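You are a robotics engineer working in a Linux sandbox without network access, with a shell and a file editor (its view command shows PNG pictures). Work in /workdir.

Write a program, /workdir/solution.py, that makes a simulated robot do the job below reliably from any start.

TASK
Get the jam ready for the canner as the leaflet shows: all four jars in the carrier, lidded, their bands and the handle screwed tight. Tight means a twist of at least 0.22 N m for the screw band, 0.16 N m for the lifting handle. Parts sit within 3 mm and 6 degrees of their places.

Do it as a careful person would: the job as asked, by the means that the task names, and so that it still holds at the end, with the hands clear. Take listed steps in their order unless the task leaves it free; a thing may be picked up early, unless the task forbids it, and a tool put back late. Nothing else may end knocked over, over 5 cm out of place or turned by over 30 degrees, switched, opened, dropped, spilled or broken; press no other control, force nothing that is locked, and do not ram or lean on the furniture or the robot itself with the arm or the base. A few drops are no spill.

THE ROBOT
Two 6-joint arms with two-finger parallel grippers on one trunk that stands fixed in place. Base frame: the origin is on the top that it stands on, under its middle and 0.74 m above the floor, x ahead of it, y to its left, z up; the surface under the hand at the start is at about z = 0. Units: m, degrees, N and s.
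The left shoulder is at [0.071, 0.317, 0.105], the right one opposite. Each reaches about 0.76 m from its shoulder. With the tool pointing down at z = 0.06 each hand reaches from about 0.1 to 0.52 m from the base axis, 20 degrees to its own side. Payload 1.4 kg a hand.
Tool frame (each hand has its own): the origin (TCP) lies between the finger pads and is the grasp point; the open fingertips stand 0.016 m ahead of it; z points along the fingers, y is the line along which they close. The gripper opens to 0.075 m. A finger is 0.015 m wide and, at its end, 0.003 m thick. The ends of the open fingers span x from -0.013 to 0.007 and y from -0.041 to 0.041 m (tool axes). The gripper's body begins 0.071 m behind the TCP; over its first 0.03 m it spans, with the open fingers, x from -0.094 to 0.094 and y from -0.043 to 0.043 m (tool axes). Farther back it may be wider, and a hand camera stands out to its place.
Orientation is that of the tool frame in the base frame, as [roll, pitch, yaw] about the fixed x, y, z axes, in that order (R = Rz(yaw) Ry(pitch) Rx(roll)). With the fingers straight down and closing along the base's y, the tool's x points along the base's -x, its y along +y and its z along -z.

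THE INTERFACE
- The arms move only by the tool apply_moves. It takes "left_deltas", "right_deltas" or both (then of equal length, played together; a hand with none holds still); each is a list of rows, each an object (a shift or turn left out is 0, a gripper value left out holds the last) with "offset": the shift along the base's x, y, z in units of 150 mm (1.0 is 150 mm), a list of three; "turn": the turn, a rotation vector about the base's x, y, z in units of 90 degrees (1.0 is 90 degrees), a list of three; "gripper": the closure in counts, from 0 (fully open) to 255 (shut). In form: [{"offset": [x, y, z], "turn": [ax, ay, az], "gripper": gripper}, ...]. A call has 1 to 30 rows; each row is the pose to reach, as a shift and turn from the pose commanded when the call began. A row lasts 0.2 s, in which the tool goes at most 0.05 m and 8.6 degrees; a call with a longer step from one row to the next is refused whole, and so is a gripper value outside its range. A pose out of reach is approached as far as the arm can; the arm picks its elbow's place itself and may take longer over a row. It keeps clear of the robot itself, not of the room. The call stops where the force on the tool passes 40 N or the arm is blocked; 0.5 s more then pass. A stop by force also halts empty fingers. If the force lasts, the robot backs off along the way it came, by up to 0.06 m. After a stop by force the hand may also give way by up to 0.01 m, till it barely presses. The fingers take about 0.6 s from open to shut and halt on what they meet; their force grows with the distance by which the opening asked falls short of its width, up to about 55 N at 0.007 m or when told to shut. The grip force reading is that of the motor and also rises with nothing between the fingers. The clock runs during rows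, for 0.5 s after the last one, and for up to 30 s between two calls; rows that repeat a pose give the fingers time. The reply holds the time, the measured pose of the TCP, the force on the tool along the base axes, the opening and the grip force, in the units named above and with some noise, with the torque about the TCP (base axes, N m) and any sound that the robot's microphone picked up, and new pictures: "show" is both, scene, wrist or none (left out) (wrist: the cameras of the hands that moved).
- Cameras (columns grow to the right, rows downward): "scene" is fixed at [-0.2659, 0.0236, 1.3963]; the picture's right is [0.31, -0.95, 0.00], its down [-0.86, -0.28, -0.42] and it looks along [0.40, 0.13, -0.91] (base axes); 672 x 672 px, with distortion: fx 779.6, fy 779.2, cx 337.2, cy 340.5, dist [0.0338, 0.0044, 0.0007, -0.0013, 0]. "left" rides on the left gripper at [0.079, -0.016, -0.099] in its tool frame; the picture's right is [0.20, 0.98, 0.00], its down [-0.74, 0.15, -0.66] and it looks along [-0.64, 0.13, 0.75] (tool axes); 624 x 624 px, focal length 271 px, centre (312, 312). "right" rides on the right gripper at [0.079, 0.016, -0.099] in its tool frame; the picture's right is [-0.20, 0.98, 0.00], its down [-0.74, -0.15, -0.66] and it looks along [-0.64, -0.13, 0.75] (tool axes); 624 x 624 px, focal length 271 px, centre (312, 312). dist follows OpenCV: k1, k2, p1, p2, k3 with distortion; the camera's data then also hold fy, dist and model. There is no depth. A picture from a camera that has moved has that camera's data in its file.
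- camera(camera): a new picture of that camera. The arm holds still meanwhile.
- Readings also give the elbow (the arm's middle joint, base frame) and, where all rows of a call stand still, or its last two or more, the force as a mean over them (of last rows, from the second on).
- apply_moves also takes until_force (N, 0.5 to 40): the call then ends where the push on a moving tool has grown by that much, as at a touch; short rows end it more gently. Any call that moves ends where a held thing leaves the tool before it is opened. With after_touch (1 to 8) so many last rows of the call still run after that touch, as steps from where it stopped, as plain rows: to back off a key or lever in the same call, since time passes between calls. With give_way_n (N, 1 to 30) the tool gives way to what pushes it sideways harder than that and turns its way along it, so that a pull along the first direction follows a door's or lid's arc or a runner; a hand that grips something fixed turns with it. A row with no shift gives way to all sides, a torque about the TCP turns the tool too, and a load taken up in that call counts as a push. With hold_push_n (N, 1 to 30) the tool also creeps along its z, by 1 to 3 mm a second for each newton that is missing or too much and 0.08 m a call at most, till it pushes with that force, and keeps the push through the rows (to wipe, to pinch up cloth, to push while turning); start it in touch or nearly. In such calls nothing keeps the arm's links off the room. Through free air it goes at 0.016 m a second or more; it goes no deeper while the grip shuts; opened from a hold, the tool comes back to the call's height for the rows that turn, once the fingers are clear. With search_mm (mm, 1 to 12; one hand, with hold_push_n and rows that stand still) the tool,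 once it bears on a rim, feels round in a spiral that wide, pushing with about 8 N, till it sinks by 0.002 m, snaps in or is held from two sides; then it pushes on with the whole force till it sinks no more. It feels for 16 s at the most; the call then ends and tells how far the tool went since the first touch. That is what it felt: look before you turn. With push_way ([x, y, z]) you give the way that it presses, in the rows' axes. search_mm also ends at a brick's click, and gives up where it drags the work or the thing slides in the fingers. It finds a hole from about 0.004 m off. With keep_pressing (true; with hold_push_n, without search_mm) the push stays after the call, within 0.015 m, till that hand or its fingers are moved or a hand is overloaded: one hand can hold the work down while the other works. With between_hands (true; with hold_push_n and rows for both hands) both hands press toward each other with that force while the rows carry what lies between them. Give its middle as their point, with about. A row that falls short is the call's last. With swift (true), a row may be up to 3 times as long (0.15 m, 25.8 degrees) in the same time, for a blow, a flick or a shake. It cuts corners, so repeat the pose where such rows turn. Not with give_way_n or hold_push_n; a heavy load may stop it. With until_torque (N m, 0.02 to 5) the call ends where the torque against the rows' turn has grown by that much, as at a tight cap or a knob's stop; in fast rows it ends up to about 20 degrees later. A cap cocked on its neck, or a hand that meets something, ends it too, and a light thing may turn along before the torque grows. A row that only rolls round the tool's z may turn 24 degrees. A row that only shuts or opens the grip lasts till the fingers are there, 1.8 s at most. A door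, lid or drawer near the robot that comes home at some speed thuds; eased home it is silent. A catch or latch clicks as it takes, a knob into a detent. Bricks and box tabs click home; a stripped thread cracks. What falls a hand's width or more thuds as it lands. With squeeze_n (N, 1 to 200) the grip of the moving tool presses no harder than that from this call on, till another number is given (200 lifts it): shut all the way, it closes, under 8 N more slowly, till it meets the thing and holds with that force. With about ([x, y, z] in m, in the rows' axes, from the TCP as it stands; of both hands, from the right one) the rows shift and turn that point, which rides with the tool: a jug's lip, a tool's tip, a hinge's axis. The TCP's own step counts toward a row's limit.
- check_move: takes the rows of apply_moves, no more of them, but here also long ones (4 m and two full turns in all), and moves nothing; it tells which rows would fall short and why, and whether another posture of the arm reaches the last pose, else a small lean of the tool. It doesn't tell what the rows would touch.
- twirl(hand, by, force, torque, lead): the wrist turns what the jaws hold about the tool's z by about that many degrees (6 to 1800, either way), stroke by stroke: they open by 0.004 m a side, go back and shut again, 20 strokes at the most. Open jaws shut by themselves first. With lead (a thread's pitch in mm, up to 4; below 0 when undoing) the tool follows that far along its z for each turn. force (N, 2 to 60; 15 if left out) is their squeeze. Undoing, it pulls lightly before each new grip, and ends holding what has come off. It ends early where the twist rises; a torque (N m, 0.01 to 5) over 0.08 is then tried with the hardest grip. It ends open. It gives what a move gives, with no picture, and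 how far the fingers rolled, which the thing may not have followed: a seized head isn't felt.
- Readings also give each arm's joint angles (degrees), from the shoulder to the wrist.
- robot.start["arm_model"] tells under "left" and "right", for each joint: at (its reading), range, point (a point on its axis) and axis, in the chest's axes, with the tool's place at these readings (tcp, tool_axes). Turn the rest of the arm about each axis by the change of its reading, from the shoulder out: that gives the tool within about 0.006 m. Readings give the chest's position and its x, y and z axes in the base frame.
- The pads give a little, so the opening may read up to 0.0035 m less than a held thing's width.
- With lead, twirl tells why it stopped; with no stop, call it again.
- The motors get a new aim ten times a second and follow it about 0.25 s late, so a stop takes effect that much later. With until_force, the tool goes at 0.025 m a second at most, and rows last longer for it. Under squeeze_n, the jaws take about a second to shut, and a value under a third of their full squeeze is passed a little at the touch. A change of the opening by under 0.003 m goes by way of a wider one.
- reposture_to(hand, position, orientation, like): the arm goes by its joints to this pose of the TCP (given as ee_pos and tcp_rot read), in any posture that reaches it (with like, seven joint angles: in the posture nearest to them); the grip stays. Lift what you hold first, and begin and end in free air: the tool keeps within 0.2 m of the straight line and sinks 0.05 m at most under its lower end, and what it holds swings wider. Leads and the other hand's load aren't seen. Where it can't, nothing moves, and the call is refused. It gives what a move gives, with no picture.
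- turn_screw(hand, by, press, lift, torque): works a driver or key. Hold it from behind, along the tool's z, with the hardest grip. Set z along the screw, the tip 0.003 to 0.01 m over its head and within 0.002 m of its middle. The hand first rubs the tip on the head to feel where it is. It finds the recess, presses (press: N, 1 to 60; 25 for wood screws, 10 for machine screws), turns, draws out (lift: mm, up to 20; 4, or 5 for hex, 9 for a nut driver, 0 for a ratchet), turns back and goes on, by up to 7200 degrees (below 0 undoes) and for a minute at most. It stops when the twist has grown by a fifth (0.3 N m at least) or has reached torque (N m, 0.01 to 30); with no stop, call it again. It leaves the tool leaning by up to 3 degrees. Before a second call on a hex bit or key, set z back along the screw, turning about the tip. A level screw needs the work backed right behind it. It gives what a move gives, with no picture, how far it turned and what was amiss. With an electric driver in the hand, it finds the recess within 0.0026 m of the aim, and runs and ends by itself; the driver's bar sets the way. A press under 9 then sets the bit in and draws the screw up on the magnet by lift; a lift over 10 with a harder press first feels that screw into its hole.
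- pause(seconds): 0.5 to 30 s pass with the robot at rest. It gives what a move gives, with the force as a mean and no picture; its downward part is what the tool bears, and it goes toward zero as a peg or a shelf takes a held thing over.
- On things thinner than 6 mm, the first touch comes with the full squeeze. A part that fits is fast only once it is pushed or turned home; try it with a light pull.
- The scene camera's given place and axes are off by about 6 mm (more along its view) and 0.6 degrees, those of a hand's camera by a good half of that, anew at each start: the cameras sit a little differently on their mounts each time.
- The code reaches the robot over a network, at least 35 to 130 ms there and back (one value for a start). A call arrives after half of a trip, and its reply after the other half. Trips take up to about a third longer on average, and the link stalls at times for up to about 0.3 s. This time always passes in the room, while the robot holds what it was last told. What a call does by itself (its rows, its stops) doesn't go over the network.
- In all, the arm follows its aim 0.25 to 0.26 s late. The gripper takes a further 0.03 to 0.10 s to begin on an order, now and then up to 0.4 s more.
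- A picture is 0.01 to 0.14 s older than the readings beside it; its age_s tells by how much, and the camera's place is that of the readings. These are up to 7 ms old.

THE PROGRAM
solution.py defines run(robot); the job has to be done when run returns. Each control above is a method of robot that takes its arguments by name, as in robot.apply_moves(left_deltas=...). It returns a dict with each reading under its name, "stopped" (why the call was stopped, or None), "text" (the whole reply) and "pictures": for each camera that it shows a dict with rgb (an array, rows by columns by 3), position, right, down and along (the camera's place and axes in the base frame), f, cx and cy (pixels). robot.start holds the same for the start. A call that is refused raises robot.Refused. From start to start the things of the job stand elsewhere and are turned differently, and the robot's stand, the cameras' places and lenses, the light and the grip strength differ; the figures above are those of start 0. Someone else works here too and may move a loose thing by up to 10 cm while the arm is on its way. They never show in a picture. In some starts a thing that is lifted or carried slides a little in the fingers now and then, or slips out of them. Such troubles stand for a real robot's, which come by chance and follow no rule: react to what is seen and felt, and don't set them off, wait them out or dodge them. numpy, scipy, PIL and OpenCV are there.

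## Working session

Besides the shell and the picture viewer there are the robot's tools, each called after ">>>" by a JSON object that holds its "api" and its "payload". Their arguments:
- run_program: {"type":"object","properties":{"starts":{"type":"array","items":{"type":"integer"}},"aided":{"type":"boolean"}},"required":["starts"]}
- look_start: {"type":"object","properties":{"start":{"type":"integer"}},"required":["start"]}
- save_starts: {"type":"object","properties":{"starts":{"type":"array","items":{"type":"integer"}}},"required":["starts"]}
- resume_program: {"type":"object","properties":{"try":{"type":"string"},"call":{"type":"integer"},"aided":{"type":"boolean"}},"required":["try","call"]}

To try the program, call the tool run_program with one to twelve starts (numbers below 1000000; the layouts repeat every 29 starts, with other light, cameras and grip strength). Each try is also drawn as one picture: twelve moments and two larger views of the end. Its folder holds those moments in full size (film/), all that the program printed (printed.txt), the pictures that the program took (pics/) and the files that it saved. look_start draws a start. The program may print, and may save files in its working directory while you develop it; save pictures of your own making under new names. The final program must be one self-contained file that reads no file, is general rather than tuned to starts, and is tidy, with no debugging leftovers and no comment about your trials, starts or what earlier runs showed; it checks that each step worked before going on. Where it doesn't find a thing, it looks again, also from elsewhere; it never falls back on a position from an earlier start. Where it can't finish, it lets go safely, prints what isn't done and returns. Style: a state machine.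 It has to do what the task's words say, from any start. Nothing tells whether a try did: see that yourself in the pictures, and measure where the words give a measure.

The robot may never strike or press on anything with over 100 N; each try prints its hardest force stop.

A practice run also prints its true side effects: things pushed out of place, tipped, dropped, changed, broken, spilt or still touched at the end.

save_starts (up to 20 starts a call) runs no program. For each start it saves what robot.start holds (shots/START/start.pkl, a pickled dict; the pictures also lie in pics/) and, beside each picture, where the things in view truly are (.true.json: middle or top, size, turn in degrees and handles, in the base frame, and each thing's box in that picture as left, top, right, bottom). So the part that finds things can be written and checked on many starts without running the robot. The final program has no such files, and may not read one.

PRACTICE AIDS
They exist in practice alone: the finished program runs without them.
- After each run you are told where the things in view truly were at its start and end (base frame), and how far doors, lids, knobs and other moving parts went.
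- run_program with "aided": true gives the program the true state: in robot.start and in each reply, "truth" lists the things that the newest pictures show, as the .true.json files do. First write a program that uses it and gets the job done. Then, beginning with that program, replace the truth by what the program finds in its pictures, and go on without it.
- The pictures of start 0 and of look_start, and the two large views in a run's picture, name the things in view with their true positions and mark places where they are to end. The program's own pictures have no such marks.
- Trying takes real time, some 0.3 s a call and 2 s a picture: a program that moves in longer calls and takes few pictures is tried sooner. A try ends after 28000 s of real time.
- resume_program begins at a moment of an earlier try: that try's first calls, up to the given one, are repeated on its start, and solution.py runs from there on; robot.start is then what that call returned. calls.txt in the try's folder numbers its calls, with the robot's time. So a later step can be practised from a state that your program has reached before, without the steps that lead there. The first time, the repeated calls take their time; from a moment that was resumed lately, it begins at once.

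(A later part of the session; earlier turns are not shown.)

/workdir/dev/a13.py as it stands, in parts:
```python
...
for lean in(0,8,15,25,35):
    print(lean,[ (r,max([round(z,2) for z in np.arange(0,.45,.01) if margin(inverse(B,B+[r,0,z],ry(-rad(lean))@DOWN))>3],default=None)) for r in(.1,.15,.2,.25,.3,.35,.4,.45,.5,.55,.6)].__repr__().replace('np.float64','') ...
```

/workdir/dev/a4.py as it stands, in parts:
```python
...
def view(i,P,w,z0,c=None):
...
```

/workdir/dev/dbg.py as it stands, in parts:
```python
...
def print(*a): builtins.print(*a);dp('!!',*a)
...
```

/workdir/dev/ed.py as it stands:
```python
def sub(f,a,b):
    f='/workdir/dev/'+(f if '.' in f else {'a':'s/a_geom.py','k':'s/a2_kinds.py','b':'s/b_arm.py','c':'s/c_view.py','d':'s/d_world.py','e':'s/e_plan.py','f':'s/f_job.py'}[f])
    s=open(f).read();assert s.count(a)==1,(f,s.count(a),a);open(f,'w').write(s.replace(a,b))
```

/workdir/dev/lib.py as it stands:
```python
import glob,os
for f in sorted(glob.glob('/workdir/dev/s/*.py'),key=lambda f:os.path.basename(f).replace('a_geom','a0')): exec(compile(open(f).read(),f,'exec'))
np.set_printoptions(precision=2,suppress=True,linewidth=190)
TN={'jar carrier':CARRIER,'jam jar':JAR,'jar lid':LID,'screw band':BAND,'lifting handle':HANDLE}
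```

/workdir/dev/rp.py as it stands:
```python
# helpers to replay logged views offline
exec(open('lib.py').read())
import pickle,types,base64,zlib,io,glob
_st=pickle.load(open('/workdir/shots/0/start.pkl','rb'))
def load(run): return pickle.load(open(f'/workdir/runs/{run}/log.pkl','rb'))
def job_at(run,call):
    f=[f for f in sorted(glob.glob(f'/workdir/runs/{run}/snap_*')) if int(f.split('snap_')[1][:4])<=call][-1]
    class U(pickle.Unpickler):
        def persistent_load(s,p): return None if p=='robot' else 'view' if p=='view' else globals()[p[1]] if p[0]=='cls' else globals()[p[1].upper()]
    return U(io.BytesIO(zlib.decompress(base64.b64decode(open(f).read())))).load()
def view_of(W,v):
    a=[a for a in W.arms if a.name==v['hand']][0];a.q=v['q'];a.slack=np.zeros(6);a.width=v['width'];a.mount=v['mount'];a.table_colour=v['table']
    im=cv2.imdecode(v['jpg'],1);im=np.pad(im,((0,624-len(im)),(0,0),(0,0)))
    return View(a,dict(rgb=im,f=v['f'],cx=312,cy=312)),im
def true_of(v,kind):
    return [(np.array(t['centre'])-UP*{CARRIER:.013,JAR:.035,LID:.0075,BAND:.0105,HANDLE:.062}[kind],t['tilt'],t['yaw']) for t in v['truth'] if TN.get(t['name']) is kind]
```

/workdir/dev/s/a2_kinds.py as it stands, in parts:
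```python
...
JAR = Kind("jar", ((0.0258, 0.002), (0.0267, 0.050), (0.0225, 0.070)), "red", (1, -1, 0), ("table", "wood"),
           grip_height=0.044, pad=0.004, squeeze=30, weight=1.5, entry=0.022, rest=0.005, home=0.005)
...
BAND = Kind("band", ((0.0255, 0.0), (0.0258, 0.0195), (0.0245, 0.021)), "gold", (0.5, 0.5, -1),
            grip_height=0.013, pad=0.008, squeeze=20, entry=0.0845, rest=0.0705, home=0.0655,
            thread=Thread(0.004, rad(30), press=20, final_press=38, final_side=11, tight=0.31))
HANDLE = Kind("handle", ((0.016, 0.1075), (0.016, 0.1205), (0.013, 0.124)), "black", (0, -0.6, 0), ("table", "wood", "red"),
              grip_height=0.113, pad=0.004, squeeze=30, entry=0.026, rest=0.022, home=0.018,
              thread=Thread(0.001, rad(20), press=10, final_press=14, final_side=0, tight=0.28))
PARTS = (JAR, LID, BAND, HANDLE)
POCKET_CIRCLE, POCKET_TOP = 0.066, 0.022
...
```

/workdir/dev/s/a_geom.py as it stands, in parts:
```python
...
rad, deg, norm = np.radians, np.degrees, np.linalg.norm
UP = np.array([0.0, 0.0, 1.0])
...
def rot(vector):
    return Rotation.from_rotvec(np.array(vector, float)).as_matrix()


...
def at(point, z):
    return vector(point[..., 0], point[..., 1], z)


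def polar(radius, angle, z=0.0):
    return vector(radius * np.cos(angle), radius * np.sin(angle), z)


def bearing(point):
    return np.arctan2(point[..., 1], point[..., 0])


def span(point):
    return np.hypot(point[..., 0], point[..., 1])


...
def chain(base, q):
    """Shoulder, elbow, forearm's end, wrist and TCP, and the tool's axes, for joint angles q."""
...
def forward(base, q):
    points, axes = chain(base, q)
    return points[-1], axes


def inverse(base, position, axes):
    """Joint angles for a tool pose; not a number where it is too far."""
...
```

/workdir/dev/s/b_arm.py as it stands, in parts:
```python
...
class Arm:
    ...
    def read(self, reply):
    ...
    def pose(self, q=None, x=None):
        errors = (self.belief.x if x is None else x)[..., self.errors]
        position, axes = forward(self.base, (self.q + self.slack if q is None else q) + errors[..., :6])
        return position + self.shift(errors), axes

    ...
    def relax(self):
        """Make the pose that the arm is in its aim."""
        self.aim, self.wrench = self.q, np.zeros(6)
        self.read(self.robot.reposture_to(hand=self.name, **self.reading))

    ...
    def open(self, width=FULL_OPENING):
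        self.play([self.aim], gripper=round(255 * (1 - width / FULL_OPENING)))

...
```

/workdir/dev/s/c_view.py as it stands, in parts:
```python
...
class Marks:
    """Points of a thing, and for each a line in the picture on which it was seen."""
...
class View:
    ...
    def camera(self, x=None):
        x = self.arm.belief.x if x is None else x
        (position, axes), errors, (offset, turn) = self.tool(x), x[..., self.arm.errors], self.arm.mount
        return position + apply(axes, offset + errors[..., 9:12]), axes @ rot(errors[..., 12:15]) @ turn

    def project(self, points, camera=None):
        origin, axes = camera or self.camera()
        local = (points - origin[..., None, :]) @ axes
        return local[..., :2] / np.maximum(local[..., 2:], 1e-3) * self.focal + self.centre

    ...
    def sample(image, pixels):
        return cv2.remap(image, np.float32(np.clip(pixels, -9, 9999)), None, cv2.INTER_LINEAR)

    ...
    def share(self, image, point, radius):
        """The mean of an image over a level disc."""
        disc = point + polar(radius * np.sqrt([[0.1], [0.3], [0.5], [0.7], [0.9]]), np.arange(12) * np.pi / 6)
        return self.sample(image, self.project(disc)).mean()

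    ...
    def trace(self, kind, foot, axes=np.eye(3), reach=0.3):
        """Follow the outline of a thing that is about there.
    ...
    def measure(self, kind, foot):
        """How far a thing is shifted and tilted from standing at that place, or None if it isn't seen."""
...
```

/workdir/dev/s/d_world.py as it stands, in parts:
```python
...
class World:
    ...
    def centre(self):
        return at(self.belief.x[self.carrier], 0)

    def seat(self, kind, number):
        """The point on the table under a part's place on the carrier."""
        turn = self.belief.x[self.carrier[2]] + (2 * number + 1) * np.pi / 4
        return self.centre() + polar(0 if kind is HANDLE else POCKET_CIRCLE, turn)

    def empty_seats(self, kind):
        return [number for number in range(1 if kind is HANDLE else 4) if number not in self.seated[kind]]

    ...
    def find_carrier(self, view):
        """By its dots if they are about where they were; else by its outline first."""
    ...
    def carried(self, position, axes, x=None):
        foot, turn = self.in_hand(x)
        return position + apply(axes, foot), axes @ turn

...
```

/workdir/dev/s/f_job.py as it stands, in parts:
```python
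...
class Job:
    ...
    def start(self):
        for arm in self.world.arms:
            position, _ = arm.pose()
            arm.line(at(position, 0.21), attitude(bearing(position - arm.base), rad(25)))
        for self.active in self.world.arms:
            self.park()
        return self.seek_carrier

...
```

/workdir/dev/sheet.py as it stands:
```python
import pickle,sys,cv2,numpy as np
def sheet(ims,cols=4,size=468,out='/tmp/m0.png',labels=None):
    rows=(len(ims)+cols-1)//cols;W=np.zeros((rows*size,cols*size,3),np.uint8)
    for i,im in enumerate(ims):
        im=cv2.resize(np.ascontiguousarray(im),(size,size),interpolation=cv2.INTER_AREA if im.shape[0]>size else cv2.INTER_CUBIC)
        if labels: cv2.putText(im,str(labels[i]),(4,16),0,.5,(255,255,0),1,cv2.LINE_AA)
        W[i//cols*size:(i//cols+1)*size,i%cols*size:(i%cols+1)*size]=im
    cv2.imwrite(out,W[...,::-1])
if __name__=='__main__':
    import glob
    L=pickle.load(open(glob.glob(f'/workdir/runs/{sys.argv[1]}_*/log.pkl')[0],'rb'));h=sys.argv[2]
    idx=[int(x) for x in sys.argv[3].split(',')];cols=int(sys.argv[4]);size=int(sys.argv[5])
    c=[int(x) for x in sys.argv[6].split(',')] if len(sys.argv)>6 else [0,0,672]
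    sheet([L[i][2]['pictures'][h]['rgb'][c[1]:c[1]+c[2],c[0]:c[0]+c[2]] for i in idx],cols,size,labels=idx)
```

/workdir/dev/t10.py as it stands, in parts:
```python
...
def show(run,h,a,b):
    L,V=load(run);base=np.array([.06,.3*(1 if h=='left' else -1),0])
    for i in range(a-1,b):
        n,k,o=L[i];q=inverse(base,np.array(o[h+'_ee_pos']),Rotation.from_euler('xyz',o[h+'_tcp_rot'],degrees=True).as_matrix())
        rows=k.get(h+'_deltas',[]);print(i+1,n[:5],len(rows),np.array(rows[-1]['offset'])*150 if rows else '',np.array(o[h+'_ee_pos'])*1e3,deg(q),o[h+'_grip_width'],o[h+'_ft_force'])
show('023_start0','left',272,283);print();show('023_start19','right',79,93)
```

```bash
cd /workdir/dev; cat > t11.py <<'E'
exec(open('rp.py').read())
D=[]
def qof(o,h,base): return inverse(base,np.array(o[h+'_ee_pos']),Rotation.from_euler('xyz',o[h+'_tcp_rot'],degrees=True).as_matrix())
for run in ('022_start0','022_start19','023_start0','023_start19'):
  L,V=load(run);st=pickle.load(open(f'/workdir/shots/{run.split("start")[1]}/start.pkl','rb'))
  for h,s in (('left',1),('right',-1)):
    base=np.array([.06,.3*s,0]);q=qof(st,h,base);p,R=forward(base,q)
    for n,k,o in L:
        if n=='reposture_to' or o['stopped']: break
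        rows=k.get(h+'_deltas')
        if not rows: continue
        P=np.array([p+np.array(r['offset'])*.15 for r in rows]);RR=np.array([rot(np.array(r['turn'])*rad(90))@R for r in rows]);A=inverse(base,P,RR)
        a0=inverse(base,p,R);p,R=P[-1],RR[-1];q1=qof(o,h,base)
        A=np.vstack([a0,A]);d=A[-1]-A[max(-len(A),-7)]
        if len(rows)>=5 and np.allclose(A[-1],A[-3]) and norm(o[h+'_ft_force'])<5:
            pts=chain(base,q1)[0]
            D.append((A[-1]-q1,d,q1,[span(x-base) for x in pts],run.endswith('19')*2+(s<0),o[h+'_grip_width'],q1-q))
        q=q1
lag,d,Q,rr,who,w,dq=map(np.array,zip(*D));print(len(D))
for j in range(6):
  for sg in (1,-1):
    m=(sg*d[:,j]>rad(1.2))&(sg*dq[:,j]>rad(.5))&(w>.058)
    x=(rr[:,3]+rr[:,1]*.5-.3) if j==1 else rr[:,3]-.3 if j==0 else rr[:,3]-rr[:,1]-.2
    c=np.polyfit(x[m],deg(lag[m,j]),1);res=deg(lag[m,j])-np.polyval(c,x[m])
    print(j,sg,m.sum(),'mean %.2f sd %.2f'%(deg(lag[m,j]).mean(),deg(lag[m,j]).std()),'fit',c,'res %.2f'%res.std(),'by arm',[round(res[who[m]==k].mean(),2) if (who[m]==k).any() else None for k in range(4)],'xrange',x[m].min().round(2),x[m].max().round(2))
E
python t11.py 2>&1 | sed 's/np.float64//g'
```

```text
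347
0 1 45 mean 0.17 sd 0.27 fit [-1.5   0.12] res 0.23 by arm [(-0.0), (0.11), (0.04), (-0.08)] xrange -0.19 0.17
0 -1 44 mean -0.24 sd 0.26 fit [ 0.92 -0.23] res 0.25 by arm [(-0.03), (0.04), (-0.11), (0.01)] xrange -0.11 0.14
1 1 72 mean 0.68 sd 0.36 fit [0.55 0.66] res 0.36 by arm [(0.05), (0.06), (0.17), (-0.07)] xrange -0.1 0.28
1 -1 41 mean -0.75 sd 0.45 fit [-3.56 -0.75] res 0.23 by arm [(-0.06), (-0.07), (-0.13), (0.17)] xrange -0.12 0.28
2 1 113 mean 0.65 sd 0.28 fit [-0.63  0.65] res 0.28 by arm [(0.02), (0.07), (0.02), (-0.04)] xrange -0.24 0.09
2 -1 79 mean -0.89 sd 0.47 fit [-0.36 -0.88] res 0.47 by arm [(-0.24), (0.05), (-0.07), (0.13)] xrange -0.1 0.07
3 1 60 mean 0.53 sd 0.29 fit [0.26 0.52] res 0.29 by arm [(0.15), (-0.11), (0.06), (-0.08)] xrange -0.2 0.07
3 -1 100 mean -0.68 sd 0.23 fit [-0.44 -0.67] res 0.23 by arm [(0.08), (-0.15), (-0.18), (0.04)] xrange -0.22 0.09
4 1 4 mean 0.65 sd 0.23 fit [-309.49   16.75] res 0.17 by arm [None, (-0.05), (0.05), None] xrange 0.05 0.05
4 -1 12 mean -0.73 sd 0.19 fit [ 0.82 -0.68] res 0.16 by arm [(-0.08), (-0.07), (-0.1), (0.12)] xrange -0.25 0.09
5 1 29 mean 0.57 sd 0.19 fit [0.94 0.54] res 0.19 by arm [(-0.11), (-0.11), (0.19), (0.07)] xrange -0.2 0.07
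5 -1 24 mean -0.56 sd 0.21 fit [ 0.79 -0.54] res 0.19 by arm [(0.14), (-0.02), (-0.26), (-0.03)] xrange -0.25 0.08
```

```bash
cd /workdir/dev; python - <<'E'
from ed import sub
sub('c','''    def misses(self, marks''','''    def collar(self, foot, axes):
        """The mark of the bright collar near the foot of a handle that is about there, or None."""
        facing = bearing(axes.T @ (self.camera()[0] - foot)) + rad(np.arange(-80, 81, 20))
        arcs = np.vstack([polar(radius, facing, height) for radius, height in COLLAR])
        shifts = np.array(list(product(np.arange(-16, 16.1, 0.5), repeat=2)))
        collar, socket, shaft = np.split(self.sample(self.rgb[..., 0], self.project(foot + arcs @ axes.T) + shifts[:, None]), 3, 1)
        scores = np.minimum(collar - np.maximum(socket, shaft), 0.4).mean(1)
        if scores.max() < 0.1:
            return None
        middle = UP[None] * COLLAR[0][1]
        seen = self.project(foot + middle @ axes.T)[0] + shifts[scores.argmax()]
        return Marks(np.repeat(middle, 2, 0), np.eye(2), seen, 0.6, False)

    def misses(self, marks''')
sub('k','''POCKET_CIRCLE, POCKET_TOP''','''COLLAR = ((0.0055, 0.0225), (0.007, 0.017), (0.004, 0.029))    # on the handle; and circles just below and above it
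POCKET_CIRCLE, POCKET_TOP''')
E
cat > t12.py <<'E'
exec(open('rp.py').read())
run='023_start19';L,V=load(run);J=job_at(run,424);W=J.world;ims=[]
for c in (418,419,423,425,561):
    v=[v for v in V if v['call']==c][0];view,im=view_of(W,v);a=view.arm
    foot,axes=W.carried(*a.pose()) if c in(423,425) else (true_of(v,HANDLE)[0][0],np.eye(3))
    m=view.collar(foot,axes);p=view.project((foot+axes[:,2]*.0225)[None])[0];print(c,m and m.offsets-p)
    if not m: continue
    o=m.offsets.astype(int)-25;big=cv2.resize(im[o[1]:o[1]+50,o[0]:o[0]+50],None,fx=6,fy=6,interpolation=cv2.INTER_CUBIC)
    facing=bearing(axes.T@(view.camera()[0]-foot))+rad(np.arange(-80,81,20))
    for (r,h),col in zip(COLLAR+((.007,0),(.007,.021)),((255,0,0),(0,255,0),(0,0,255),(255,255,0),(255,0,255))):
        for q in view.project(foot+polar(r,facing,h)@axes.T)+m.offsets-p: cv2.circle(big,tuple(((q-o+.5)*6).astype(int)),1,col,-1)
    ims.append(big)
from sheet import sheet
sheet(ims,5,300)
E
python t12.py
```

```text
418 [-2. -2.]
419 [-2.   1.5]
423 [2.5 0. ]
425 [1.5 1.5]
561 [-3. -1.]
```

View /tmp/m0.png

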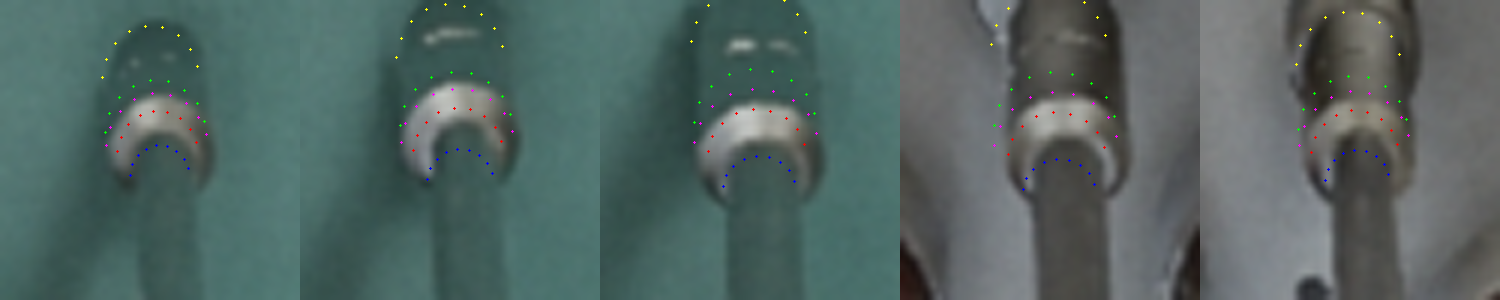

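```bash
cd /workdir/dev; python - <<'E'
from ed import sub
sub('c','''        collar, socket, shaft = np.split(self.sample(self.rgb[..., 0], self.project(foot + arcs @ axes.T) + shifts[:, None]), 3, 1)
        scores = np.minimum(collar - np.maximum(socket, shaft), 0.4).mean(1)
        if scores.max() < 0.1:
            return None
        middle = UP[None] * COLLAR[0][1]
''','''        pixels = self.project(foot + arcs @ axes.T) + shifts[:, None]
        socket, outer, inner, shaft = np.split(np.log(self.sample(self.rgb[..., 0], pixels) + 0.05), 4, 1)
        scores = np.minimum(np.tanh(4 * (outer - socket)).mean(1), np.tanh(4 * (inner - shaft)).mean(1))
        if scores.max() < 0.35:
            return None
        middle = UP[None] * COLLAR[1][1]
''')
sub('k','''((0.0055, 0.0225), (0.007, 0.017), (0.004, 0.029))    # on the handle; and circles just below and above it''','''((0.0073, 0.0195), (0.0063, 0.0217), (0.0047, 0.0233), (0.0035, 0.0255))    # circles beside its two edges''')
sub('c','rad(np.arange(-80, 81, 20))','rad(np.arange(-90, 91, 15))')
sub('c','''        if scores.max() < 0.35:''','''        self.score = np.sort(scores)[::-1][[0,30,100]]
        if scores.max() < 0.35:''')
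E
sed -i 's/axes\[:,2\]\*.0225/axes[:,2]*.0217/; s/print(c,m and m.offsets-p)/print(c,m and m.offsets-p,view.score)/; s/COLLAR+((.007,0),(.007,.021))/((.007,.021),(.004,.024),(.007,0))/' t12.py; python t12.py; sed -i '/self.score = /d' s/c_view.py
```

```text
418 [-2.  -2.5] [0.8  0.66 0.28]
419 [-2.  -0.5] [0.8  0.68 0.39]
423 [2. 1.] [0.84 0.7  0.47]
425 [1.5 2. ] [0.56 0.46 0.29]
561 [-3.5 -0.5] [0.48 0.39 0.25]
```

View /tmp/m0.png

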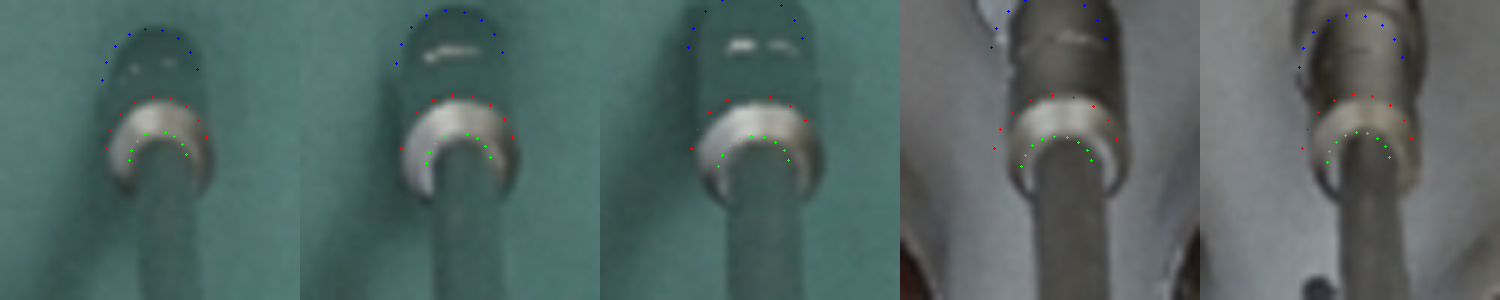

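```bash
cd /workdir/dev; python - <<'E'
from ed import sub
s=open('s/c_view.py').read()
i=s.index('    def collar(');j=s.index('    def misses(')
s=s[:i]+'''    def collar(self, foot, axes):
        """The mark of the bright collar between socket and shaft, of a handle that is about there; or None."""
        facing = bearing(axes.T @ (self.camera()[0] - foot))
        shifts = np.array(list(product(np.arange(-16, 16.1, 0.5), repeat=2)))

        def steps(*sides):
            first, second = (self.sample(self.rgb[..., 0], self.project(foot + side.reshape(-1, 3) @ axes.T) + shifts[:, None])
                             for side in sides)
            return np.tanh(4 * np.log(first / second))

        arc, flanks = facing + rad(np.arange(-60, 61, 15)), facing + rad([[-90], [90]])
        rims = np.minimum(steps(polar(0.0063, arc, 0.022), polar(0.007, arc, 0.0195)).mean(1),
                          steps(polar(0.0047, arc, 0.0233), polar(0.0035, arc, 0.0255)).mean(1))
        radii, heights = np.repeat([0.007, 0.004], 6), np.r_[np.linspace(0.008, 0.02, 6), np.linspace(0.03, 0.05, 6)]
        scores = rims + 2 * abs(steps(polar(radii - 0.0006, flanks, heights), polar(radii + 0.0006, flanks, heights))).mean(1)
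        if rims[scores.argmax()] < 0.25:
            return None
        middle = np.array([[0, 0, 0.022]] * 2)
        return Marks(middle, np.eye(2), self.project(foot + middle @ axes.T)[0] + shifts[scores.argmax()], 0.6, False)

'''+s[j:]
open('s/c_view.py','w').write(s)
s=open('s/a2_kinds.py').read();import re
open('s/a2_kinds.py','w').write(re.sub(r'COLLAR = .*\n','',s))
E
sed -i 's/,view.score)/)/; s/\*.0217/*.022/' t12.py; python t12.py
```

```text
418 [-2.  -1.5]
419 [-1.5  0.5]
423 [3. 2.]
425 [3.5 2. ]
561 [-2.5 -0.5]
```

View /tmp/m0.png

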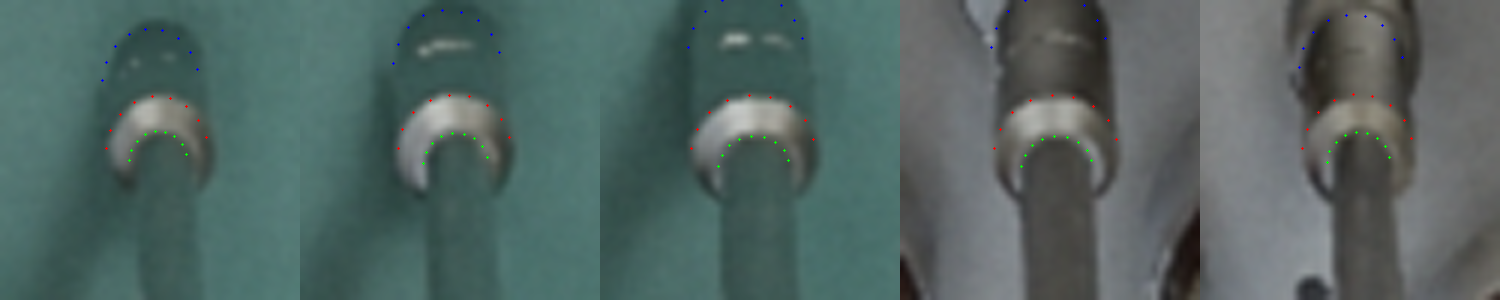

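```bash
cd /workdir/dev; cat > t13.py <<'E'
exec(open('rp.py').read())
import sys,collections
R=collections.defaultdict(list)
for run in sys.argv[1:]:
  L,V=load(run)
  for v in V:
    if v['state'] not in('release','check') or v['job'][1] is None: continue
    W=job_at(run,v['call']+1).world;view,im=view_of(W,v);W.find_carrier(view)
    k={p.name:p for p in PARTS}[v['job'][0]];i=PARTS.index(k)
    for kk,tag in ((k,'+'),)+(((PARTS[i+1],'-'),) if i<2 else ()):
        foot=at(W.seat(kk,v['job'][1]),kk.home);m=view.measure(kk,foot);t=view.trace(kk,foot)
        R[kk.name+tag].append('%.2f/%s'%(view.share(view.colours[kk.colour],foot+UP*kk.grip_height,kk.radius),m and '%d:%.1f,%.0f'%(len(t[0].points),norm(m[0])*1e3,deg(m[1]))))
    if k is JAR:
        for n in W.empty_seats(JAR): R['jar-'].append('%.2f'%view.share(view.colours['red'],at(W.seat(JAR,n),.049),.027))
    if k is BAND: R['handle-'].append('%.2f'%view.share(view.colours['black'],at(W.centre(),.131),.016))
for k in R: print(k,*R[k])
E
python t13.py 023_start0 023_start19 022_start19
```

```text
jar+ 1.00/29:1.6,2 0.97/34:1.7,5 0.94/33:2.2,6 0.97/32:1.7,6 0.72/33:1.4,5 0.78/37:2.7,6 0.82/29:10.8,3 0.72/34:4.8,4 0.76/32:2.1,5 0.81/41:2.1,6 0.82/25:14.7,3 0.73/34:4.8,4
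lid- 0.02/44:9.5,5 0.03/41:9.0,6 0.03/42:9.9,5 0.02/41:9.6,5 0.14/47:8.5,5 0.19/45:9.6,6 0.22/41:9.2,6 0.34/41:7.7,6 0.15/44:9.7,5 0.21/41:8.8,6 0.21/44:8.7,6 0.32/42:7.1,7
jar- 0.00 0.00 0.00 0.00 0.00 0.00 0.00 0.00 0.00 0.00 0.00 0.00 0.00 0.00 0.00 0.00 0.00 0.00
lid+ 1.00/47:0.9,1 1.00/47:0.7,1 1.00/46:0.7,1 1.00/45:1.5,0 1.00/41:0.7,0 1.00/46:1.4,1 1.00/44:1.9,0 1.00/48:1.5,1 1.00/46:0.5,0 1.00/43:0.3,0 1.00/45:1.5,0 1.00/46:1.7,1
band- 0.00/None 0.00/None 0.00/None 0.00/34:29.5,10 0.00/None 0.00/None 0.00/None 0.00/None 0.00/None 0.00/None 0.00/24:24.1,12 0.00/None
band+ 0.56/33:1.5,2 0.55/28:0.6,1 0.54/33:1.1,1 0.54/28:1.3,2 0.50/28:1.5,0 0.53/27:1.0,1
handle- 0.07 0.00 0.00 0.00 0.00 0.00
handle+ 0.85/40:1.9,3
```

```bash
cd /workdir/dev; ls; wc -l s/*; cat build.sh; cat ed.py; cat s/a_geom.py s/a2_kinds.py
```

```text
a1.py
a10.py
a11.py
a12.py
a13.py
a2.py
a3.py
a4.py
a5.py
a6.py
a7.py
a8.py
a9.py
base.py
build.sh
c1.py
c2.py
c3.py
c4.py
c5.py
cal.pkl
cams.pkl
dbg.py
ds.py
e1.py
e10.py
e11.py
e12.py
e13.py
e14.py
e2.py
e3.py
e4.py
e5.py
e6.py
e7.py
e8.py
e9.py
ed.py
exp.py
exp2.py
kin.py
kin0.py
lab.py
lay.py
lib.py
mk.sh
obs.pkl
p
pl1.py
pnp.py
pnp_core.py
rp.py
s
sheet.py
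t1.py
t10.py
t11.py
t12.py
t13.py
t2.py
t3.py
t4.py
t5.py
t6.py
t7.py
t8.py
t9.py
tw.py
v1.py
v2.py
v3.py
vs.py
w1.py
w2.py
w3.py
x.py
   56 s/a2_kinds.py
  131 s/a_geom.py
  168 s/b_arm.py
  191 s/c_view.py
  181 s/d_world.py
  247 s/e_plan.py
  265 s/f_job.py
 1239 total
#!/bin/bash
# build.sh            -> final file;  build.sh dev [extra.py] -> with the debugging tail
cd /workdir/dev
cat s/a_geom.py s/a2_kinds.py s/b_arm.py s/c_view.py s/d_world.py s/e_plan.py s/f_job.py > ../solution.py
if [ "$1" = dev ]; then
  echo "KEEP=True;VERB=False;SNAP=STOP=HOOK=None;MORE=''" >> ../solution.py
  [ -n "$2" ] && cat "$2" >> ../solution.py
  cat dbg.py >> ../solution.py
fi
python -m py_compile ../solution.py && wc -l ../solution.py
def sub(f,a,b):
    f='/workdir/dev/'+(f if '.' in f else {'a':'s/a_geom.py','k':'s/a2_kinds.py','b':'s/b_arm.py','c':'s/c_view.py','d':'s/d_world.py','e':'s/e_plan.py','f':'s/f_job.py'}[f])
    s=open(f).read();assert s.count(a)==1,(f,s.count(a),a);open(f,'w').write(s.replace(a,b))
"""Get the jam ready for the canner: jars into the carrier, lids on, bands and handle screwed tight.

The hand cameras find the parts and, on the carrier's pattern of dots, the errors of the arms.
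A state machine then fetches one part after another, places it, screws it on and checks it.
Lengths are in metres, angles in radians, forces in newtons.
"""
from dataclasses import dataclass
from itertools import product

import cv2
import numpy as np
from scipy.spatial.transform import Rotation

rad, deg, norm = np.radians, np.degrees, np.linalg.norm
UP = np.array([0.0, 0.0, 1.0])
DOWN = np.diag([-1.0, 1.0, -1.0])


# ---------------------------------------------------------------- geometry (single values or arrays of them)

def about(axis, angle):
    """The rotation about the base's x (0), y (1) or z (2)."""
    i, j = (axis + 1) % 3, (axis + 2) % 3
    matrix = np.zeros(np.shape(angle) + (3, 3))
    matrix[..., axis, axis] = 1
    matrix[..., i, i] = matrix[..., j, j] = np.cos(angle)
    matrix[..., j, i], matrix[..., i, j] = np.sin(angle), -np.sin(angle)
    return matrix


def rot(vector):
    return Rotation.from_rotvec(np.array(vector, float)).as_matrix()


def rotvec(matrix):
    return Rotation.from_matrix(matrix).as_rotvec()


def undo(matrix):
    return np.swapaxes(matrix, -1, -2)


def apply(matrix, vector):
    return (matrix @ np.asarray(vector)[..., None])[..., 0]


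def vector(x, y, z):
    return np.stack(np.broadcast_arrays(x, y, z), -1).astype(float)


def at(point, z):
    return vector(point[..., 0], point[..., 1], z)


def polar(radius, angle, z=0.0):
    return vector(radius * np.cos(angle), radius * np.sin(angle), z)


def bearing(point):
    return np.arctan2(point[..., 1], point[..., 0])


def span(point):
    return np.hypot(point[..., 0], point[..., 1])


def wrap(angle):
    return (angle + np.pi) % (2 * np.pi) - np.pi


def attitude(heading, lean):
    """Tool axes with a level line of closing, the fingers leaning toward the heading."""
    return about(2, heading) @ about(1, -np.asarray(lean)) @ DOWN


def heading_and_lean(axes):
    heading = bearing(axes[..., 1]) - np.pi / 2
    return heading, np.arctan2((axes[..., 2] * polar(1, heading)).sum(-1), -axes[..., 2, 2])


# ---------------------------------------------------------------- the arms' build

LOW, HIGH = rad([-148, -88, 2, -88, -88, -118]), rad([148, 118, 175, 88, 88, 118])
FRICTION_LAG = rad([0.27, 0.75, 0.7, 0.65, 0.63, 0.63])
BACKLASH = rad([0.16, 0.05, 0.05, 0.05, 0.05, 0.05])
STIFFNESS = np.array([80.0, 80.0, 80.0, 10.0, 10.0, 10.0])
WRIST = np.array([0.044, 0.0, 0.1663])
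FULL_OPENING = 0.075


def chain(base, q):
    """Shoulder, elbow, forearm's end, wrist and TCP, and the tool's axes, for joint angles q."""
    axes = about(2, q[..., 0])
    shoulder = base + axes @ [0.02, 0, 0.105]
    axes = axes @ about(1, q[..., 1])
    elbow = shoulder + axes[..., 2] * 0.264
    axes = axes @ about(1, q[..., 2] - np.pi / 2)
    forearm = elbow + axes @ [0.245, 0, 0.06]
    axes = axes @ about(1, q[..., 3] - np.pi / 2)
    wrist = forearm - axes[..., 2] * 0.074
    axes = axes @ about(0, q[..., 4]) @ about(2, q[..., 5]) @ DOWN
    return (shoulder, elbow, forearm, wrist, wrist + axes @ WRIST), axes


def forward(base, q):
    points, axes = chain(base, q)
    return points[-1], axes


def inverse(base, position, axes):
    """Joint angles for a tool pose; not a number where it is too far."""
    wrist = position - axes @ WRIST - base
    swing = bearing(wrist)
    local = about(2, -swing) @ axes @ DOWN
    pitch = np.arctan2(local[..., 0, 2], local[..., 2, 2])
    out, up = span(wrist) - 0.02 + 0.074 * np.sin(pitch), wrist[..., 2] - 0.105 + 0.074 * np.cos(pitch)
    upper, lower = 0.264, np.hypot(0.245, 0.06)
    cosine = (out ** 2 + up ** 2 - upper ** 2 - lower ** 2) / (2 * upper * lower)
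    bend = np.arccos(np.where(abs(cosine) > 1, np.nan, cosine))
    shoulder = np.arctan2(out, up) - np.arctan2(lower * np.sin(bend), upper + lower * np.cos(bend))
    elbow = bend + np.arctan2(0.06, 0.245)
    return np.stack([swing, shoulder, elbow, np.pi + pitch - shoulder - elbow,
                     np.arcsin(np.clip(-local[..., 1, 2], -1, 1)), np.arctan2(local[..., 1, 0], local[..., 1, 1])], -1)


def margin(q):
    """Degrees left to the nearest joint limit or to a stretched elbow."""
    left = np.minimum(np.minimum(q - LOW, HIGH - q).min(-1), (q[..., 2] - rad(22)) / 2)
    return np.nan_to_num(deg(left), nan=-99.0)


# ---------------------------------------------------------------- the things of the job

@dataclass(frozen=True)
class Thread:
    """How a part is screwed on. Twists are as read, with about 0.05 N m of the wrist's friction in them."""
    pitch: float
    step: float         # the turn between two readings of the twist
    press: float        # while it runs freely ...
    final_press: float  # ... and for the last twist, when that keeps what is below from turning along ...
    final_side: float   # ... together with a push against the pocket's wall
    tight: float


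@dataclass(frozen=True)
class Kind:
    """A round thing. Heights count from its foot."""
    name: str
    rings: tuple            # (radius, height) of the circles that make its outline
    colour: str
    contrast: tuple         # weights of red, green and blue that set it off from what lies behind it
    backdrop: tuple = ("table",)
    grip_height: float = 0  # where the pads take it ...
    pad: float = 0          # ... and with which part, counted from the TCP toward the fingertips
    squeeze: float = 0
    weight: float = 0
    entry: float = 0        # the height of its foot on the carrier where it begins to engage ...
    rest: float = 0         # ... where it comes to rest ...
    home: float = 0         # ... and where it is at the end
    thread: Thread = None

    @property
    def radius(self):
        return max(radius for radius, _ in self.rings)

    @property
    def height(self):
        return max(height for _, height in self.rings)


CARRIER = Kind("carrier", ((0.1045, 0.0017), (0.1045, 0.0037)), "grey", (1, -0.5, -0.5))
JAR = Kind("jar", ((0.0258, 0.002), (0.0267, 0.050), (0.0225, 0.070)), "red", (1, -1, 0), ("table", "wood"),
           grip_height=0.044, pad=0.004, squeeze=30, weight=1.5, entry=0.022, rest=0.005, home=0.005)
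LID = Kind("lid", ((0.022, 0.0078), (0.022, 0.0142)), "white", (0.5, 0.2, 0),
           grip_height=0.012, pad=0.0125, squeeze=15, entry=0.075, rest=0.0695, home=0.0695)
BAND = Kind("band", ((0.0255, 0.0), (0.0258, 0.0195), (0.0245, 0.021)), "gold", (0.5, 0.5, -1),
            grip_height=0.013, pad=0.008, squeeze=20, entry=0.0845, rest=0.0705, home=0.0655,
            thread=Thread(0.004, rad(30), press=20, final_press=38, final_side=11, tight=0.31))
HANDLE = Kind("handle", ((0.016, 0.1075), (0.016, 0.1205), (0.013, 0.124)), "black", (0, -0.6, 0), ("table", "wood", "red"),
              grip_height=0.113, pad=0.004, squeeze=30, entry=0.026, rest=0.022, home=0.018,
              thread=Thread(0.001, rad(20), press=10, final_press=14, final_side=0, tight=0.28))
PARTS = (JAR, LID, BAND, HANDLE)
POCKET_CIRCLE, POCKET_TOP = 0.066, 0.022
DOTS = np.array([polar(radius, k * np.pi / 2, 0.005) for k in range(4) for radius in (0.040, 0.056, 0.072)])
LEAFLET_WIDTH, LEAFLET_HEIGHT, LEAFLET_LEAN = 0.42, 0.27, rad(22)
```

```bash
cd /workdir/dev; cat s/b_arm.py
```

```text
class Trouble(Exception):
    """A step didn't work."""


class Belief:
    """An extended Kalman filter over the arms' errors and the places of things."""

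    def __init__(self):
        self.x, self.cov = np.zeros(0), np.zeros((0, 0))

    def add(self, values, sigmas):
        index = np.arange(len(self.x), len(self.x) + len(values))
        self.x = np.r_[self.x, values]
        self.cov = np.pad(self.cov, (0, len(values)))
        self.reset(index, values, sigmas)
        return index

    def reset(self, index, values, sigmas):
        self.x[index] = values
        self.cov[index, :] = self.cov[:, index] = 0
        self.loosen(index, sigmas)

    def loosen(self, index, sigmas):
        self.cov[index, index] += np.square(sigmas)

    def update(self, index, residual, gate=np.inf):
        """Fit residual(states), scaled to unit noise, unless that takes a step of over `gate` sigmas."""
        x, probes = self.x, np.vstack([np.zeros(len(self.x)), 1e-6 * np.eye(len(self.x))[index]])
        for _ in range(4):
            r = residual(x + probes)
            jac = (r[1:] - r[0]).T / 1e-6
            cross = self.cov[:, index] @ jac.T
            weight = np.linalg.inv(jac @ cross[index] + np.eye(len(jac)))
            pull = weight @ (jac @ (x - self.x)[index] - r[0])
            x = self.x + cross @ pull
        if not pull @ jac @ (x - self.x)[index] <= gate ** 2:
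            return False
        cov = self.cov - cross @ weight @ cross.T
        self.x, self.cov = x, (cov + cov.T) / 2
        return True


class Arm:
    """One arm: where it truly is, given its readings and their estimated errors, and how to move it."""

    def __init__(self, robot, name, belief):
        self.robot, self.name, self.belief = robot, name, belief
        self.side = 1 if name == "left" else -1
        self.base = np.array([0.06, 0.3 * self.side, 0.0])
        self.home = inverse(self.base, np.array([0.398, 0.295 * self.side, 0.12]), DOWN)
        self.q, self.slack, self.wrench = None, np.zeros(6), np.zeros(6)
        self.read(robot.start)
        self.aim, self.table_colour = self.q, np.float32([100, 139, 134])
        position, axes = forward(self.base, self.q)
        picture = robot.start["pictures"][name]
        self.mount = (axes.T @ (picture["position"] - position),
                      axes.T @ np.array([picture["right"], picture["down"], picture["along"]]).T)
        # Joint offsets, a shift of the whole arm, and the camera's shift and turn on its mount.
        self.errors = belief.add(np.zeros(15), np.r_[rad([0.6, 0.6, 0.8, 2.5, 2.5, 4]), [0.003] * 6, rad([0.35] * 3)])
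        # What these leave unexplained in the newest picture: a shift and a turn of the hand.
        self.jitter = belief.add(np.zeros(6), np.zeros(6))

    def read(self, reply):
        self.reading = {"position": reply[self.name + "_ee_pos"], "orientation": reply[self.name + "_tcp_rot"],
                        "like": reply[self.name + "_joint angles"]}
        axes = Rotation.from_euler("xyz", self.reading["orientation"], degrees=True).as_matrix()
        q = inverse(self.base, np.array(self.reading["position"]), axes)
        if self.q is not None:
            self.slack = np.clip(self.slack - (q - self.q) / 2, -BACKLASH, BACKLASH)
        self.q = q
        self.width = reply[self.name + "_grip_width"]
        self.force, self.moment = np.array(reply[self.name + "_ft_force"]), np.array(reply[self.name + "_moment"])
        return reply

    def shift(self, errors):
        return errors[..., 6:9] + forward(self.base, self.home)[0] - forward(self.base, self.home + errors[..., :6])[0]

    def pose(self, q=None, x=None):
        errors = (self.belief.x if x is None else x)[..., self.errors]
        position, axes = forward(self.base, (self.q + self.slack if q is None else q) + errors[..., :6])
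        return position + self.shift(errors), axes

    def joints(self, position, axes):
        errors = self.belief.x[self.errors]
        return inverse(self.base, position - self.shift(errors), axes) - errors[:6]

    def jacobian(self, q):
        position, axes = self.pose(q[..., None, :] + 1e-5 * np.vstack([np.zeros(6), np.eye(6)]))
        turns = (axes @ undo(axes[..., :1, :, :]))[..., [2, 0, 1], [1, 2, 0]]
        return undo(np.concatenate([position - position[..., :1, :], turns], -1)[..., 1:, :]) / 1e-5

    def strain(self, q, wrench):
        """How far beyond q the soft joints must aim for the tool to exert that force and torque."""
        return apply(undo(self.jacobian(q)), wrench) / STIFFNESS if wrench.any() else np.zeros(6)

    def play(self, aims, show="none", gripper=None, **options):
        """Send joint aims as rows of tool poses."""
        aims = np.clip(aims, LOW, HIGH)
        for first in range(0, len(aims), 22):
            part, (start, axes) = aims[first:first + 22], forward(self.base, self.aim)
            rows = [{"offset": ((p - start) / 0.15).tolist(), "turn": (rotvec(turn @ axes.T) / rad(90)).tolist()}
                    for p, turn in zip(*forward(self.base, part))]
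            if gripper is not None:
                rows[0]["gripper"] = gripper
            reply = self.read(self.robot.apply_moves(**{self.name + "_deltas": rows}, **options,
                                                     show=show if first + 22 >= len(aims) else "none"))
            self.aim = part[-1]
            if reply["stopped"] or "out of reach" in reply["text"]:
                self.relax()
                raise Trouble(f"the {self.name} arm was stopped: {reply['stopped'] or 'out of reach'}")
        return reply

    def relax(self):
        """Make the pose that the arm is in its aim."""
        self.aim, self.wrench = self.q, np.zeros(6)
        self.read(self.robot.reposture_to(hand=self.name, **self.reading))

    def follow(self, path, wrench=None, hold=2, **options):
        """Go along joint angles, leading each joint by its friction and blending over to a new wrench."""
        if margin(path).min() < -1:
            raise Trouble(f"out of the {self.name} arm's reach")
        wrench = self.wrench if wrench is None else np.asarray(wrench, float)
        way = np.clip((self.aim - self.q - self.strain(self.q, self.wrench)) / FRICTION_LAG, -1, 1)
        aims, last = [self.aim], self.q + self.slack
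        for q, part in zip(path, np.arange(1, len(path) + 1) / len(path)):
            moved = abs(q - last) > rad(0.12)
            way, last = np.where(moved, np.sign(q - last), way), np.where(moved, q, last)
            aim = q + self.strain(q, self.wrench + part * (wrench - self.wrench)) + way * (FRICTION_LAG + BACKLASH)
            positions, axes = forward(self.base, np.array([aims[-1], aim]))
            count = int(max(norm(positions[1] - positions[0]) / 0.045, norm(rotvec(axes[1] @ axes[0].T)) / rad(7.8))) + 1
            aims.extend(np.linspace(aims[-1], aim, count + 1)[1:])
        self.wrench = wrench
        return self.play(aims[1:] + aims[-1:] * hold, **options)

    def line(self, position, axes, step=0.015, rows=1, **options):
        start, turn = self.pose()
        twist = rotvec(axes @ turn.T)
        count = max(int(max(norm(position - start) / step, norm(twist) / rad(6))) + 1, rows)
        parts = np.arange(1, count + 1)[:, None] / count
        return self.follow(self.joints(start + parts * (position - start), rot(parts * twist) @ turn), **options)

    def settle(self, position, axes, within):
        """Nudge as few joints as will do till the tool is at this pose; sticking ones get a harder nudge."""
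        nudge = rad([0.46, 1.05, 0.8, 0.7, 0.65, 0.65])
        scale = 1 / np.r_[within, rad([1.0, 1.0, 4.0])]
        for _ in range(6):
            now, turn = self.pose()
            error = np.r_[position - now, rotvec(axes @ turn.T)] * scale
            if (abs(error) < [1, 1, 1, 1.5, 1.5, 1.5]).all():
                return
            before, jac = self.q, self.jacobian(self.q) * scale[:, None]
            scatter = ((jac * rad([0.15, 0.3, 0.35, 0.2, 0.13, 0.15])) ** 2).sum(0)
            choices = np.array(list(product((False, True), repeat=6))[1:])
            steps = np.linalg.pinv(jac * choices[:, None]) @ error
            best = (((steps @ jac.T - error) ** 2).sum(1) + choices @ scatter).argmin()
            free = self.q + self.strain(self.q, self.wrench)
            aim = np.where(choices[best], free + self.slack + steps[best] + np.sign(steps[best]) * nudge,
                           (free + self.aim) / 2)
            self.play([self.aim + part * (aim - self.aim) for part in (0.5, 0.8, 1, 1)])
            nudge = nudge + rad(0.2) * (choices[best] & (abs(self.q - before) < 0.3 * abs(steps[best])))

    def open(self, width=FULL_OPENING):
        self.play([self.aim], gripper=round(255 * (1 - width / FULL_OPENING)))

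    def shut(self, squeeze):
        self.play([self.aim], gripper=255, squeeze_n=squeeze)
```

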